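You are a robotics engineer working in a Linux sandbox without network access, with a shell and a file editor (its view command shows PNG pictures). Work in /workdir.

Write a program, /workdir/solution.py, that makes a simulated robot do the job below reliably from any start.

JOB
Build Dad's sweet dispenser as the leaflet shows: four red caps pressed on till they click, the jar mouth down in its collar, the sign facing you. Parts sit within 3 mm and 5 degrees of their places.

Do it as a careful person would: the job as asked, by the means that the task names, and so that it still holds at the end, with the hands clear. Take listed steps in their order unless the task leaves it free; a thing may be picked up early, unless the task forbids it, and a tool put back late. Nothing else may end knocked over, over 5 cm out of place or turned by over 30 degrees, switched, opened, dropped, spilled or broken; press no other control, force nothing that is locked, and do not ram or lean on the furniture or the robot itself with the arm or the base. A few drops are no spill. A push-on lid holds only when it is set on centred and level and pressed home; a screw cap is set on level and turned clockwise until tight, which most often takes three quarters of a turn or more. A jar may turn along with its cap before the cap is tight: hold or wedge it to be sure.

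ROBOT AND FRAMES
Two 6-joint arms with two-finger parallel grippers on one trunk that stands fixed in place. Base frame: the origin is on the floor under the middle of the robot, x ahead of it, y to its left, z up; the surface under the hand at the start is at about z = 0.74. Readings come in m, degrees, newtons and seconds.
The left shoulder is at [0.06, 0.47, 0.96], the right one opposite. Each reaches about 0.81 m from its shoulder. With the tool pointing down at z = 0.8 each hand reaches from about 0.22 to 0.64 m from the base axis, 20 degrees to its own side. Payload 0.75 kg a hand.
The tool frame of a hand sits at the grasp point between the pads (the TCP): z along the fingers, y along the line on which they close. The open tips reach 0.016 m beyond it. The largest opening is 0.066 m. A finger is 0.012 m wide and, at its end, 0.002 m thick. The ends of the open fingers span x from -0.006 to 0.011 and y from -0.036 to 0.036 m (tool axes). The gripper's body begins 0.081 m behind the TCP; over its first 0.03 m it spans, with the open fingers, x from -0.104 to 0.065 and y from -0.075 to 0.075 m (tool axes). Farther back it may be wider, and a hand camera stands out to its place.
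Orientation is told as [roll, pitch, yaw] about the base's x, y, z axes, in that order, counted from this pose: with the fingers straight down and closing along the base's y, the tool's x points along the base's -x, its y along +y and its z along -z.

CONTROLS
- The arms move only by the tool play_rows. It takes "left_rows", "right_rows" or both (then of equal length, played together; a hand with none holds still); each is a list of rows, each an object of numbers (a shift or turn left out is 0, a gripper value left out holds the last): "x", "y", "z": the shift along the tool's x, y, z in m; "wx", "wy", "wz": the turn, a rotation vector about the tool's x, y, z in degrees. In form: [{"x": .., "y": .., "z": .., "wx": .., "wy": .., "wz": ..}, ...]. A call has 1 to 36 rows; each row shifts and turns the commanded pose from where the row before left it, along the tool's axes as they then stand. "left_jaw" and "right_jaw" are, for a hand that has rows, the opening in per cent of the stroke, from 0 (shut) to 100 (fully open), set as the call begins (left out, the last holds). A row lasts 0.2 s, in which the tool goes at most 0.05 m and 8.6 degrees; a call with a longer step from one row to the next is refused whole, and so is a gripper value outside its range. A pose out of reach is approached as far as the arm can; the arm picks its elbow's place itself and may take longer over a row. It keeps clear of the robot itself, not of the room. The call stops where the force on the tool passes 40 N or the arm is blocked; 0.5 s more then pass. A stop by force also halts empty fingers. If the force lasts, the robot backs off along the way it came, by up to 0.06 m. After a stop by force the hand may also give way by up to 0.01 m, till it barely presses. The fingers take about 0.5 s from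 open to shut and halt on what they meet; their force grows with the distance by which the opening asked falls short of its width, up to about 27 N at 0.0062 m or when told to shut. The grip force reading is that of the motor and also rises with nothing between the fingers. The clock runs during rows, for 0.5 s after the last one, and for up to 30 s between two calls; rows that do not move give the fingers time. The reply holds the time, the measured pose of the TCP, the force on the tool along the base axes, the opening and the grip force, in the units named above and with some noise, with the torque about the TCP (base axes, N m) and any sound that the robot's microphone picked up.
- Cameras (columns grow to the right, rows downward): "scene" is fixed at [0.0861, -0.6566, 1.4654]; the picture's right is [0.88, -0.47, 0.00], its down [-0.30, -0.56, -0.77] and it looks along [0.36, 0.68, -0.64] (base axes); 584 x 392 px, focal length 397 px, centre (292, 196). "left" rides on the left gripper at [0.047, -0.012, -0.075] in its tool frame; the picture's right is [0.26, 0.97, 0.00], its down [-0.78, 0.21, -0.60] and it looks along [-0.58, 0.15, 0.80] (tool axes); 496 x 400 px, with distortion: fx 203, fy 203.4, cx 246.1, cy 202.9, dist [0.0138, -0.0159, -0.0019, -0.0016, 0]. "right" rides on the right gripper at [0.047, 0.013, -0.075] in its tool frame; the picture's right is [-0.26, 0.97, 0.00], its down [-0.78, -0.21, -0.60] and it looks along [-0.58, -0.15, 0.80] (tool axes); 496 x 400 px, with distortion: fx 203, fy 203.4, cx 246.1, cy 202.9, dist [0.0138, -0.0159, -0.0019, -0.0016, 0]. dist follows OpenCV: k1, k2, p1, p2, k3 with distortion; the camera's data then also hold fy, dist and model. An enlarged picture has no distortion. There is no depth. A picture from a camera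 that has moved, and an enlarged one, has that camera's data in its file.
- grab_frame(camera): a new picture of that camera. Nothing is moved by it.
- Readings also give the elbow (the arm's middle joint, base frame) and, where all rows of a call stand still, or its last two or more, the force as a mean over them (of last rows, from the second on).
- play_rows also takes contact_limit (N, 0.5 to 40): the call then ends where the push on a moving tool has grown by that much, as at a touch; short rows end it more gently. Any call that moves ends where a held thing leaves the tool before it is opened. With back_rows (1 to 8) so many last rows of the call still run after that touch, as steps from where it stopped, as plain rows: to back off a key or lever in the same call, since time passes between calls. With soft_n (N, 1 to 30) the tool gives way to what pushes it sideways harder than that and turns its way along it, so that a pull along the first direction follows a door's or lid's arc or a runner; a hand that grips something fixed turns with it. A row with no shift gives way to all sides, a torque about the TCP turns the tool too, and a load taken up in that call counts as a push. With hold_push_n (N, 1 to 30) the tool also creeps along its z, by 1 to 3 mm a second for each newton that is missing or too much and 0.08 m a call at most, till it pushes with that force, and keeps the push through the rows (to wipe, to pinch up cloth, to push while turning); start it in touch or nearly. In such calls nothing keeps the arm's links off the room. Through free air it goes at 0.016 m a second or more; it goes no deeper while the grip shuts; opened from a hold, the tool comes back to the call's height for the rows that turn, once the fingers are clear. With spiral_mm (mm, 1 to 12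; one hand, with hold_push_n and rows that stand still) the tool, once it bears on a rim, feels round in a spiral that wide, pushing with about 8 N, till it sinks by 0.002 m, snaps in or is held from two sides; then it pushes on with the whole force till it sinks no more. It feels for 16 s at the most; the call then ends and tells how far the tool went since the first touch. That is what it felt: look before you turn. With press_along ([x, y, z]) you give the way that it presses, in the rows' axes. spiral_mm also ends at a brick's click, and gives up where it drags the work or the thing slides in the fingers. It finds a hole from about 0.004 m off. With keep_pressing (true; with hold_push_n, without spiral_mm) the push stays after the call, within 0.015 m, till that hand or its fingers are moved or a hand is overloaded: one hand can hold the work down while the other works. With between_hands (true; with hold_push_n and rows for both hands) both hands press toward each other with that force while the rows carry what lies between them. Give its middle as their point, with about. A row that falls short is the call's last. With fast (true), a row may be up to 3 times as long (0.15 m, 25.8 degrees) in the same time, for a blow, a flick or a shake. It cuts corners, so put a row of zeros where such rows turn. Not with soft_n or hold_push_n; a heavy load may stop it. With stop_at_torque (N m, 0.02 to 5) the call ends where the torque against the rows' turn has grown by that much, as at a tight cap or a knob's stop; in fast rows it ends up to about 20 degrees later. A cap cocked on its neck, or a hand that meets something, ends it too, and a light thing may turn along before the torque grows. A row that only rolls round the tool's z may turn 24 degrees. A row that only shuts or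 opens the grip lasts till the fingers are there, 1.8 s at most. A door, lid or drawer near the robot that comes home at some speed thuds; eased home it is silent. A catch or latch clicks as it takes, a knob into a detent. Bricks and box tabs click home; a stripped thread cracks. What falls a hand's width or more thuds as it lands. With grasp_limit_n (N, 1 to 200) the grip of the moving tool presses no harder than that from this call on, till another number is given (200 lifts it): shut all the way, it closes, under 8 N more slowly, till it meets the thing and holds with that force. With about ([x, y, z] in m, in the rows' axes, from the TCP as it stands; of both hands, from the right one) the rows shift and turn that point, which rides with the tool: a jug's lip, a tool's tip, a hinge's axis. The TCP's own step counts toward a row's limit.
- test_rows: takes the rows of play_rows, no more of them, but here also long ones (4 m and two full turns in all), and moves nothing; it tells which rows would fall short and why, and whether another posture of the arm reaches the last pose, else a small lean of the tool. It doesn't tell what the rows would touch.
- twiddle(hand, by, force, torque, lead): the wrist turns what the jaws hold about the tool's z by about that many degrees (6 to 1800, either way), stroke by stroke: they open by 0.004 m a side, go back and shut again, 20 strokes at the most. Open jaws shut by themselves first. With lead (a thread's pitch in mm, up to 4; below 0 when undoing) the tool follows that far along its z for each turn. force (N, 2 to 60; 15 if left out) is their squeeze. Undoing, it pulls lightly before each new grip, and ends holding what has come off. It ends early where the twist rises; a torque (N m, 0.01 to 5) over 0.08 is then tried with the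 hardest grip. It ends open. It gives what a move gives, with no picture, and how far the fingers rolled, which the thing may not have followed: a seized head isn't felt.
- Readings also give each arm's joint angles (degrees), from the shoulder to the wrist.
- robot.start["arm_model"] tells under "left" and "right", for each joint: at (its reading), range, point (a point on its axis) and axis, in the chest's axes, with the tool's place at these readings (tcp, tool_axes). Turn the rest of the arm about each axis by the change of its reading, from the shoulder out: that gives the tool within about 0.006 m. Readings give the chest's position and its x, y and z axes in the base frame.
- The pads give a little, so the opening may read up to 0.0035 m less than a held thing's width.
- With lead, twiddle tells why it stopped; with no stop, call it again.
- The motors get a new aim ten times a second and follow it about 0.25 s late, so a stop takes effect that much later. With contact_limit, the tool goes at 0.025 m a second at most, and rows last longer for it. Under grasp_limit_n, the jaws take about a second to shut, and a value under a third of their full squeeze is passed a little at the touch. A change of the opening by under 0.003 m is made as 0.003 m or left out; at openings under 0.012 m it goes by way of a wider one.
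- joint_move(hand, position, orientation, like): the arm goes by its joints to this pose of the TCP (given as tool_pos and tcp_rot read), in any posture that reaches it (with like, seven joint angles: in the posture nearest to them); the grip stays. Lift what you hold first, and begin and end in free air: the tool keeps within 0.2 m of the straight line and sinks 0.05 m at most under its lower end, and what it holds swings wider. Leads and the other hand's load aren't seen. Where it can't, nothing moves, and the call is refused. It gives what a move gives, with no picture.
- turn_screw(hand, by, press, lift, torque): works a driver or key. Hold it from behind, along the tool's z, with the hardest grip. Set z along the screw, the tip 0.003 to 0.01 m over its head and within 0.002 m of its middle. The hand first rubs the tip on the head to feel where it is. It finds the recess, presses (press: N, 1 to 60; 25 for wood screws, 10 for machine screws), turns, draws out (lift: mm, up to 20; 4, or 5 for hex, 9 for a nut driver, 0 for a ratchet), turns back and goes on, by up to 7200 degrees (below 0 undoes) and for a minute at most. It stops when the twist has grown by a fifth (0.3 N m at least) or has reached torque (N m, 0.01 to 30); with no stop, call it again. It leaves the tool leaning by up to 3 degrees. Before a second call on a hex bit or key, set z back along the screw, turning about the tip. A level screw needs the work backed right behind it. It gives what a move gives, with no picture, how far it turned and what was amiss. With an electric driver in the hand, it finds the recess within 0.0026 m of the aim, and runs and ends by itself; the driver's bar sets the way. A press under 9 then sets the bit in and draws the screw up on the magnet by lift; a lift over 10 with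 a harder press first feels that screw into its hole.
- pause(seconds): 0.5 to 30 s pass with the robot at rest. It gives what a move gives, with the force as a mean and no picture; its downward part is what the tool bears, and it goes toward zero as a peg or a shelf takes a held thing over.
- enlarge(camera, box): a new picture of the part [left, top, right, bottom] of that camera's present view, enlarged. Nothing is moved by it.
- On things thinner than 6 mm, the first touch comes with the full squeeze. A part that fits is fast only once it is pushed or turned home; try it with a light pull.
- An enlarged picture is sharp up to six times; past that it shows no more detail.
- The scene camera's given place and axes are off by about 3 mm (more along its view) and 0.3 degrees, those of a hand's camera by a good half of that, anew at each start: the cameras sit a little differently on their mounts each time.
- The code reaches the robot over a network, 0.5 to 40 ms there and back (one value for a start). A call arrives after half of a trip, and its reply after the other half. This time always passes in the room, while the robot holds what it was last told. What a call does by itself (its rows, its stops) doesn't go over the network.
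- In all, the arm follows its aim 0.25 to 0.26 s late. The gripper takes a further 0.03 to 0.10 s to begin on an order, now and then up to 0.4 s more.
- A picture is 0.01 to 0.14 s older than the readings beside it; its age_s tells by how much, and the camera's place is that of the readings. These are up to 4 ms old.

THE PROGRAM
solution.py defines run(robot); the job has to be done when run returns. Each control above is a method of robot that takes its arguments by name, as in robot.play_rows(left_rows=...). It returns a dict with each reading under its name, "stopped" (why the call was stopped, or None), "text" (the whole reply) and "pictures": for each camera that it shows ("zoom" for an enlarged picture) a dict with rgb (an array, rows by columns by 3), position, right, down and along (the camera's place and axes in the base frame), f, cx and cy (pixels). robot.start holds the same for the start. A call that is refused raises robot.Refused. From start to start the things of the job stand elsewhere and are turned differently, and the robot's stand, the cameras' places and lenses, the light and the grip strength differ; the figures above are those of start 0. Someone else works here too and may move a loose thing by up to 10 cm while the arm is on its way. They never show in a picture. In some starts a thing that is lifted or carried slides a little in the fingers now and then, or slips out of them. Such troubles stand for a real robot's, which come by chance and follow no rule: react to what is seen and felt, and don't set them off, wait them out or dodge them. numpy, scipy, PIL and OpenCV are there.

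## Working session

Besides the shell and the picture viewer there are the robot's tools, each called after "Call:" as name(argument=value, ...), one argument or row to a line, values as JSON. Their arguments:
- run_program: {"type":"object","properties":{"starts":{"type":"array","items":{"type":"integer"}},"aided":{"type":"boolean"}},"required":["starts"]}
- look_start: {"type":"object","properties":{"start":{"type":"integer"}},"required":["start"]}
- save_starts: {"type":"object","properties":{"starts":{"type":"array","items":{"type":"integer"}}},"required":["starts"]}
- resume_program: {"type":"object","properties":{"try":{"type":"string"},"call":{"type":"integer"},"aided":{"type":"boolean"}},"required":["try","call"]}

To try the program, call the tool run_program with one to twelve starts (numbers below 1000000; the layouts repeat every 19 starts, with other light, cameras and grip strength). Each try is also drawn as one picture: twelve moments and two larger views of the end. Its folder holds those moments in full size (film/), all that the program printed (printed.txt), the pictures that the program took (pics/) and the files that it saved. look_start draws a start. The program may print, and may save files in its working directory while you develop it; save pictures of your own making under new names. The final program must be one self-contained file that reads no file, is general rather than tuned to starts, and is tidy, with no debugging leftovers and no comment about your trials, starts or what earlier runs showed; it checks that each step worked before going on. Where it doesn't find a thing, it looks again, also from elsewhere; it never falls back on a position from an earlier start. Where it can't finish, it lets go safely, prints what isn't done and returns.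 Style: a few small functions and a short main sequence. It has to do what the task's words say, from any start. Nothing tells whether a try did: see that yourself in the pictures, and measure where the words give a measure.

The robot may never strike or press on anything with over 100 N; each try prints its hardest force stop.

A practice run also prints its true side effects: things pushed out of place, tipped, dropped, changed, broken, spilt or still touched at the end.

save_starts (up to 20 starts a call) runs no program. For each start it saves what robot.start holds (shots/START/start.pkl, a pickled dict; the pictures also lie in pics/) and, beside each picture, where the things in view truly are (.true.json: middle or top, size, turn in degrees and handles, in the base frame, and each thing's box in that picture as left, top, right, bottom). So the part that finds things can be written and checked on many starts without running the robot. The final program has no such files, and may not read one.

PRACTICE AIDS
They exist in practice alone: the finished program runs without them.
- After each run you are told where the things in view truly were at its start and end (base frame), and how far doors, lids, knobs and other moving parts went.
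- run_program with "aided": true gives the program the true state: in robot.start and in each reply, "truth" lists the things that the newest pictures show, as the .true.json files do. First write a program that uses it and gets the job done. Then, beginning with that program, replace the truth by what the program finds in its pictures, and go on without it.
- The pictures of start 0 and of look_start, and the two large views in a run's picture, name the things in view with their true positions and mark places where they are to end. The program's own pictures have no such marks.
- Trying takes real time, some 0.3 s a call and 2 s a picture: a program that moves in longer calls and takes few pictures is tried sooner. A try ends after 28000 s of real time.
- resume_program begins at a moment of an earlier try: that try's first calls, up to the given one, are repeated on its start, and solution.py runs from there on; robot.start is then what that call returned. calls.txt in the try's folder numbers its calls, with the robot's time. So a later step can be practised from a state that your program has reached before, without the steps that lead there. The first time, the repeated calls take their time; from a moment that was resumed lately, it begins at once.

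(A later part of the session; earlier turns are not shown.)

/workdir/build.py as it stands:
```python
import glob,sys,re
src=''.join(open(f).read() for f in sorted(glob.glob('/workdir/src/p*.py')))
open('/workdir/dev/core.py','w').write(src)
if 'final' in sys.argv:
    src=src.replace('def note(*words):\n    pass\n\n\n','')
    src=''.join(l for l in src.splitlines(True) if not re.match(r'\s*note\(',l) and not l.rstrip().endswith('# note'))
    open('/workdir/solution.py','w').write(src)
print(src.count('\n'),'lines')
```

Call:
run_program(
  starts=[194,197,198,202],
  aided=true,
)

```text
start 194: the program ran to its end; ended at 524 s after 262 calls; force stops 0; side effects: none; picture: runs/074_start194/film.png
truly, at the start (base frame, m): oak dispenser base middle [0.437, -0.026, 0.759], turned -87.0 degrees; sweet chute middle [0.445, 0.175, 0.765], turned -90.0 degrees; grooved side board middle [0.445, 0.29, 0.816], turned -90.0 degrees; grooved side board middle [0.445, 0.36, 0.816], turned -90.0 degrees; dosing drum middle [0.299, 0.207, 0.773], turned -90.0 degrees; dispenser panel middle [0.481, -0.32, 0.78], turned -91.0 degrees; acrylic pane middle [0.478, -0.412, 0.78], turned -91.0 degrees; collared top plate middle [0.334, -0.226, 0.759], turned 161.0 degrees; upturned glass jar middle [0.292, -0.331, 0.793], turned 111.0 degrees; sweet dish middle [0.3, 0.355, 0.755], turned -90.0 degrees; chalkboard sign middle [0.483, -0.228, 0.773], turned -91.0 degrees; dowel cap middle [0.414, -0.211, 0.754], turned -91.0 degrees; dowel cap middle [0.383, -0.38, 0.754], turned 8.0 degrees; dowel cap middle [0.412, -0.271, 0.754], turned -91.0 degrees; dowel cap middle [0.393, -0.325, 0.754], turned -37.0 degrees; fittings tray middle [0.376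, -0.318, 0.751], turned -91.0 degrees
truly, at the end (base frame, m): oak dispenser base middle [0.37, -0.003, 0.759], turned -90.0 degrees; sweet chute middle [0.445, 0.175, 0.765], turned -90.0 degrees; grooved side board middle [0.445, 0.29, 0.816], turned -90.0 degrees; grooved side board middle [0.395, -0.037, 0.824], turned 90.0 degrees; dosing drum middle [0.299, 0.208, 0.773], turned -90.0 degrees; dispenser panel middle [0.481, -0.32, 0.78], turned -91.0 degrees; acrylic pane middle [0.479, -0.412, 0.78], turned -91.0 degrees; collared top plate middle [0.334, -0.225, 0.759], turned 161.0 degrees; upturned glass jar middle [0.297, -0.29, 0.793], turned 90.0 degrees; sweet dish middle [0.3, 0.355, 0.755], turned -90.0 degrees; chalkboard sign middle [0.483, -0.228, 0.773], turned -91.0 degrees; dowel cap middle [0.414, -0.21, 0.754], turned -91.0 degrees; dowel cap middle [0.383, -0.38, 0.754], turned 8.0 degrees; dowel cap middle [0.412, -0.27, 0.754], turned -91.0 degrees; dowel cap middle [0.393, -0.325, 0.754], turned -37.0 degrees; fittings tray middle [0.376, -0.317, 0.751], turned -91.0 degrees
Mishap: the right side board does not stand as planned

start 197: the program ran to its end; ended at 597 s after 296 calls; force stops 0; side effects: none; picture: runs/074_start197/film.png
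truly, at the start (base frame, m): oak dispenser base middle [0.426, -0.079, 0.759], turned -95.0 degrees; sweet chute middle [0.452, 0.13, 0.765], turned -89.0 degrees; grooved side board middle [0.45, 0.245, 0.816], turned -89.0 degrees; grooved side board middle [0.448, 0.315, 0.816], turned -89.0 degrees; dosing drum middle [0.306, 0.16, 0.773], turned -89.0 degrees; dispenser panel middle [0.48, -0.37, 0.78], turned -90.0 degrees; acrylic pane middle [0.48, -0.462, 0.78], turned -90.0 degrees; collared top plate middle [0.3, -0.29, 0.759], turned -90.0 degrees; upturned glass jar middle [0.286, -0.485, 0.793], turned 28.0 degrees; sweet dish middle [0.327, 0.321, 0.755], turned -107.0 degrees; chalkboard sign middle [0.48, -0.278, 0.773], turned -90.0 degrees; dowel cap middle [0.41, -0.262, 0.754], turned -90.0 degrees; dowel cap middle [0.336, -0.367, 0.754], turned 124.0 degrees; dowel cap middle [0.41, -0.322, 0.754], turned -90.0 degrees; dowel cap middle [0.337, -0.427, 0.754], turned -82.0 degrees; fittings tray middle [0.375, -0.37, 0.751], turned -90.0 degrees
truly, at the end (base frame, m): oak dispenser base middle [0.362, -0.05, 0.759], turned -90.0 degrees; sweet chute middle [0.452, 0.13, 0.765], turned -89.0 degrees; grooved side board middle [0.387, -0.084, 0.824], turned 90.0 degrees; grooved side board middle [0.448, 0.315, 0.816], turned -89.0 degrees; dosing drum middle [0.306, 0.16, 0.773], turned -89.0 degrees; dispenser panel middle [0.48, -0.37, 0.78], turned -90.0 degrees; acrylic pane middle [0.48, -0.462, 0.78], turned -90.0 degrees; collared top plate middle [0.3, -0.29, 0.759], turned -90.0 degrees; upturned glass jar middle [0.382, -0.427, 0.793], turned 1.0 degrees; sweet dish middle [0.327, 0.321, 0.755], turned -107.0 degrees; chalkboard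 sign middle [0.48, -0.278, 0.773], turned -90.0 degrees; dowel cap middle [0.41, -0.262, 0.754], turned -90.0 degrees; dowel cap middle [0.336, -0.367, 0.754], turned 124.0 degrees; dowel cap middle [0.41, -0.322, 0.754], turned -90.0 degrees; dowel cap middle [0.337, -0.427, 0.754], turned -82.0 degrees; fittings tray middle [0.375, -0.37, 0.751], turned -90.0 degrees
Mishap: the base is not where it was
Mishap: the right side board does not stand as planned

start 198: the program ran to its end; ended at 655 s after 331 calls; force stops 0; side effects: none; picture: runs/074_start198/film.png
truly, at the start (base frame, m): oak dispenser base middle [0.47, 0.083, 0.759], turned -90.0 degrees; sweet chute middle [0.495, 0.275, 0.765], turned -90.0 degrees; grooved side board middle [0.495, 0.39, 0.816], turned -90.0 degrees; grooved side board middle [0.495, 0.46, 0.816], turned -90.0 degrees; dosing drum middle [0.349, 0.307, 0.773], turned -90.0 degrees; dispenser panel middle [0.53, -0.22, 0.78], turned -90.0 degrees; acrylic pane middle [0.53, -0.312, 0.78], turned -90.0 degrees; collared top plate middle [0.35, -0.14, 0.759], turned -90.0 degrees; upturned glass jar middle [0.346, -0.312, 0.793], turned 76.0 degrees; sweet dish middle [0.383, 0.466, 0.755], turned -174.0 degrees; chalkboard sign middle [0.53, -0.128, 0.773], turned -90.0 degrees; dowel cap middle [0.46, -0.112, 0.754], turned -90.0 degrees; dowel cap middle [0.418, -0.199, 0.754], turned -15.0 degrees; dowel cap middle [0.46, -0.172, 0.754], turned -90.0 degrees; dowel cap middle [0.455, -0.261, 0.754], turned 7.0 degrees; fittings tray middle [0.425, -0.22, 0.751], turned -90.0 degrees
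truly, at the end (base frame, m): oak dispenser base middle [0.36, 0.042, 0.759], turned -90.0 degrees; sweet chute middle [0.495, 0.275, 0.765], turned -90.0 degrees; grooved side board middle [0.384, 0.008, 0.824], turned 90.0 degrees; grooved side board middle [0.495, 0.46, 0.816], turned -90.0 degrees; dosing drum middle [0.349, 0.307, 0.773], turned -90.0 degrees; dispenser panel middle [0.53, -0.22, 0.78], turned -90.0 degrees; acrylic pane middle [0.53, -0.312, 0.78], turned -90.0 degrees; collared top plate middle [0.35, -0.14, 0.759], turned -90.0 degrees; upturned glass jar middle [0.486, -0.138, 0.793], turned 179.0 degrees; sweet dish middle [0.383, 0.466, 0.755], turned -174.0 degrees; chalkboard sign middle [0.53, -0.128, 0.773], turned -90.0 degrees; dowel cap middle [0.46, -0.112, 0.754], turned -90.0 degrees; dowel cap middle [0.418, -0.199, 0.754], turned -15.0 degrees; dowel cap middle [0.46, -0.172, 0.754], turned -90.0 degrees; woodwork tray middle [0.425, 0.36, 0.759], turned -90.0 degrees
Mishap: the right side board does not sit right

start 202: the program ran to its end; ended at 546 s after 268 calls; force stops 0; side effects: none; picture: runs/074_start202/film.png
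truly, at the start (base frame, m): oak dispenser base middle [0.514, 0.015, 0.759], turned -94.0 degrees; sweet chute middle [0.495, 0.225, 0.765], turned -90.0 degrees; grooved side board middle [0.495, 0.34, 0.816], turned -90.0 degrees; grooved side board middle [0.495, 0.41, 0.816], turned -90.0 degrees; dosing drum middle [0.349, 0.258, 0.773], turned -90.0 degrees; dispenser panel middle [0.524, -0.275, 0.78], turned -89.0 degrees; acrylic pane middle [0.526, -0.367, 0.78], turned -89.0 degrees; collared top plate middle [0.335, -0.23, 0.759], turned 86.0 degrees; upturned glass jar middle [0.304, -0.333, 0.793], turned -69.0 degrees; sweet dish middle [0.35, 0.405, 0.755], turned -90.0 degrees; chalkboard sign middle [0.523, -0.183, 0.773], turned -89.0 degrees; dowel cap middle [0.452, -0.168, 0.754], turned -89.0 degrees; dowel cap middle [0.44, -0.285, 0.754], turned -62.0 degrees; dowel cap middle [0.453, -0.228, 0.754], turned -89.0 degrees; dowel cap middle [0.387, -0.306, 0.754], turned -75.0 degrees; fittings tray middle [0.419, -0.277, 0.751], turned -89.0 degrees
truly, at the end (base frame, m): oak dispenser base middle [0.365, 0.017, 0.759], turned -90.0 degrees; sweet chute middle [0.495, 0.225, 0.765], turned -90.0 degrees; grooved side board middle [0.39, -0.017, 0.824], turned 90.0 degrees; grooved side board middle [0.495, 0.41, 0.816], turned -90.0 degrees; dosing drum middle [0.349, 0.258, 0.773], turned -90.0 degrees; dispenser panel middle [0.524, -0.275, 0.78], turned -89.0 degrees; acrylic pane middle [0.526, -0.367, 0.78], turned -89.0 degrees; collared top plate middle [0.335, -0.23, 0.759], turned 86.0 degrees; upturned glass jar middle [0.418, -0.2, 0.793], turned 0.0 degrees; sweet dish middle [0.35, 0.405, 0.755], turned -90.0 degrees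; dowel cap middle [0.453, -0.168, 0.754], turned -89.0 degrees; dowel cap middle [0.44, -0.284, 0.754], turned -62.0 degrees; dowel cap middle [0.453, -0.228, 0.754], turned -89.0 degrees; dowel cap middle [0.387, -0.305, 0.754], turned -75.0 degrees; woodwork tray middle [0.425, 0.31, 0.759], turned -90.0 degrees; fittings tray middle [0.419, -0.277, 0.751], turned -89.0 degrees
Mishap: the right side board does not stand as planned
```

```bash
cd /workdir; for s in 194 197 198 202; do echo "### $s"; sed -n '/^LAY/,$p' runs/074_start$s/log.txt | grep "TRUTH\|plan\|find jar\|look jar\|STUCK" | sed "s/('grooved[^)]*),\? \?//g" | cut -c1-90; done; python3 build.py final && python3 dev/lint.py; cp solution.py solution_075.py; rm -rf src_bak_075; cp -r src src_bak_075
```

```text
### 194
#74   look jar 8.5 [-0.2 -1.2  0.2 -0.1  0.4  4.5]
#122   find jar 0.22 [ 297.8 -269.5  746.1   13.5    0.3  169.2] [0.  2.  2.1 2.1 1.4 1.9 
#122   find jar 0.45 [ 314.8 -142.4  740.    -0.1    0.1   87.7] [0.  3.1 4.5 2.2 2.7 2.4 
#122   find jar 0.81 [ 295.7 -276.7  772.9   -0.7  127.  -127.3] [0.  8.1 8.1 8.1 8.1 7.4 
TRUTH laid [('upturned', [0.297, -0.326, 0.773], 5.0, 90)]
#122 plan jar right False 1.8 [  0.  -11.   52.4 -69.3 -69.3 -69.3]
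#124   look jar 8.8 [ 0.3  0.  -0.5 -0.2  0.2 -0. ]
TRUTH moved [('upturned', [0.334, -0.344, 0.773], -138.0, 90)]
#151 plan jar right False 12.0 [  0.   -6.5  83.4 -97.5  97.5  45.5]
#153   look jar 8.1 [ 0.7  0.2 -0.  -0.2 -0.1  0. ]
TRUTH moved [('upturned', [0.297, -0.29, 0.793], 90.0, 0)]
#204   find jar 0.92 [ 295.7 -288.   745.9    0.     0.4    0. ] [0.  9.2 9.2 9.2]
TRUTH righted [('upturned', [0.297, -0.29, 0.793], 90.0, 0)]
#204 plan right side board left True 8.1 [   0.     6.6   81.3  116.4 -116.4   20.5]
#207 STUCK the right side board does not stand as planned
#214 plan right side board left True 6.9 [   0.     8.1   80.   110.4 -110.4   29.6]
TRUTH board [('upturned', [0.297, -0.29, 0.793], 90.0, 0)]
### 197
#89   look jar 8.3 [-0.1  0.5  0.4  0.1  0.1 -1.6]
#127   find jar 0.28 [ 294.  -344.   756.     7.3   15.4 -176.6] [0.  2.3 2.4 2.3 2.5 1.4 
#127   find jar 0.31 [ 289.4 -401.3  746.    -0.    -0.3   -1.8] [0.  3.  3.  2.9 3.1 2.5 
#127   find jar 0.83 [ 292.5 -352.7  772.8   89.9   -0.1   -0.3] [0.  8.3 8.3 8.  8.  7.9 
TRUTH laid [('upturned', [0.293, -0.394, 0.773], 180.0, 90)]
#127 plan jar right False 1.8 [  0.   11.   58.4  69.3  69.3 -69.3]
#129   look jar 9.0 [ 0.   0.3 -0.9 -0.3 -0.6  0.1]
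TRUTH moved [('upturned', [0.383, -0.393, 0.773], 0.0, 90)]
#155 plan jar right False 10.3 [  0.    6.5  83.4  97.5  97.5 -45.5]
#157   look jar 8.0 [-1.6 -0.3 -0.5 -0.  -0.1 -0. ]
TRUTH moved [('upturned', [0.382, -0.427, 0.793], 1.0, 0)]
#207   find jar 0.88 [ 380.9 -433.2  746.1    0.2    0.1  179.8] [0.  8.8 8.7 8.7]
TRUTH righted [('upturned', [0.382, -0.427, 0.793], 1.0, 0)]
#207 plan right side board left False 4.4 [   0.     3.    83.   127.3 -127.3    0. ]
#235 plan right side board right True 0.5 [  0.   -1.   83.4 122.  122.  -10.7]
#238 STUCK the right side board does not stand as planned
#245 plan right side board right True 2.6 [  0.   -3.   83.  127.3 127.3   0. ]
TRUTH board [('upturned', [0.382, -0.427, 0.793], 1.0, 0)]
### 198
#82   look jar 7.1 [-0.1  0.4 -0.  -0.4 -0.1 -4.4]
#119   find jar 0.26 [ 332.2 -195.4  746.    -0.2   -0.3    3.4] [0.  2.5 2.6 2.6 2.  1.4 
#119   find jar 0.31 [ 330.3 -267.   746.1    0.1    0.1   -0.6] [0.  2.9 2.9 3.1 2.7 2.7 
#119   find jar 0.80 [ 331.5 -198.9  773.    89.8    0.9    0.6] [0.  8.  8.  7.8 7.8 7.1 
TRUTH laid [('upturned', [0.324, -0.248, 0.773], 0.0, 90)]
#119 plan jar right False 1.8 [  0.   11.   58.4  69.3  69.3 -69.3]
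#121   look jar 8.4 [-0.4  0.4 -0.9 -0.3 -0.5 -0. ]
TRUTH moved [('upturned', [0.411, -0.283, 0.773], 179.0, 90)]
#158 plan jar right False 13.6 [  0.   10.4  78.8  97.5 -97.5  45.5]
#160   look jar 7.8 [ 3.3 -0.4 -0.3  0.4 -0.8 -0.1]
TRUTH moved [('upturned', [0.486, -0.138, 0.793], 179.0, 0)]
#202   find jar 0.90 [ 493.9 -135.7  746.     0.4    0.3  179.3] [0. 9. 9. 9.]
TRUTH righted [('upturned', [0.486, -0.138, 0.793], 179.0, 0)]
#202 plan right side board left True 2.9 [  0.    0.9  83.4 116.4 116.4 -20.5]
#244 STUCK the right side board does not sit right
#252 plan right side board left False 7.3 [   0.    -4.9   82.3 -122.  -122.   -10.7]
#280 plan right side board left True 2.8 [   0.     6.6   81.3  116.4 -116.4   20.5]
TRUTH board [('upturned', [0.486, -0.138, 0.793], 179.0, 0)]
### 202
#86   look jar 6.9 [-1.4 -1.7  0.8  0.3  0.4 -1.4]
#126   find jar 0.25 [ 333.9 -298.4  745.9    0.1    0.     3.3] [0.  2.3 2.5 2.4 2.1 1.8 
#126   find jar 0.36 [ 298.8 -342.5  754.5   -0.9   13.     0.7] [0.  2.6 2.7 2.7 3.1 2.4 
#126   find jar 0.80 [ 334.3 -299.2  772.9   89.8    0.2   -0.1] [0.  8.  8.  8.  8.  7.4 
TRUTH laid [('upturned', [0.331, -0.343, 0.773], 56.0, 90)]
#126 plan jar right False 1.8 [  0.   11.   58.4  69.3  69.3 -69.3]
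#128   look jar 7.8 [-1.   0.4 -2.1 -0.3 -0.6 -0. ]
TRUTH moved [('upturned', [0.329, -0.344, 0.773], 37.0, 90)]
#155 plan jar right False 12.6 [  0.   10.4  78.8  97.5 -97.5  45.5]
#157   look jar 7.4 [ 0.1  0.3 -1.   0.3  0.6 -0.3]
TRUTH moved [('upturned', [0.418, -0.2, 0.793], 0.0, 0)]
#208   find jar 0.88 [ 421.5 -202.2  746.    -0.2    0.3   90.3] [0.  8.5 8.7 8.8]
TRUTH righted [('upturned', [0.418, -0.2, 0.793], 0.0, 0)]
#208 plan right side board left True 5.2 [   0.     8.1   80.   110.4 -110.4   29.6]
#211 STUCK the right side board does not stand as planned
#218 plan right side board left True 7.2 [   0.     6.6   81.3  116.4 -116.4   20.5]
TRUTH board [('upturned', [0.418, -0.2, 0.793], 0.0, 0)]
2117 lines
201 functions, longest [(33, 'insert'), (28, 'plan_move'), (28, 'drag'), (26, 'fit'), (24, 'post_watcher')] max width 143
```

```bash
cd /workdir && cmp solution.py solution_075.py && echo same && python3 dev/lint.py; wc -l solution.py
```

```text
same
201 functions, longest [(33, 'insert'), (28, 'plan_move'), (28, 'drag'), (26, 'fit'), (24, 'post_watcher')] max width 143
2117 solution.py
```

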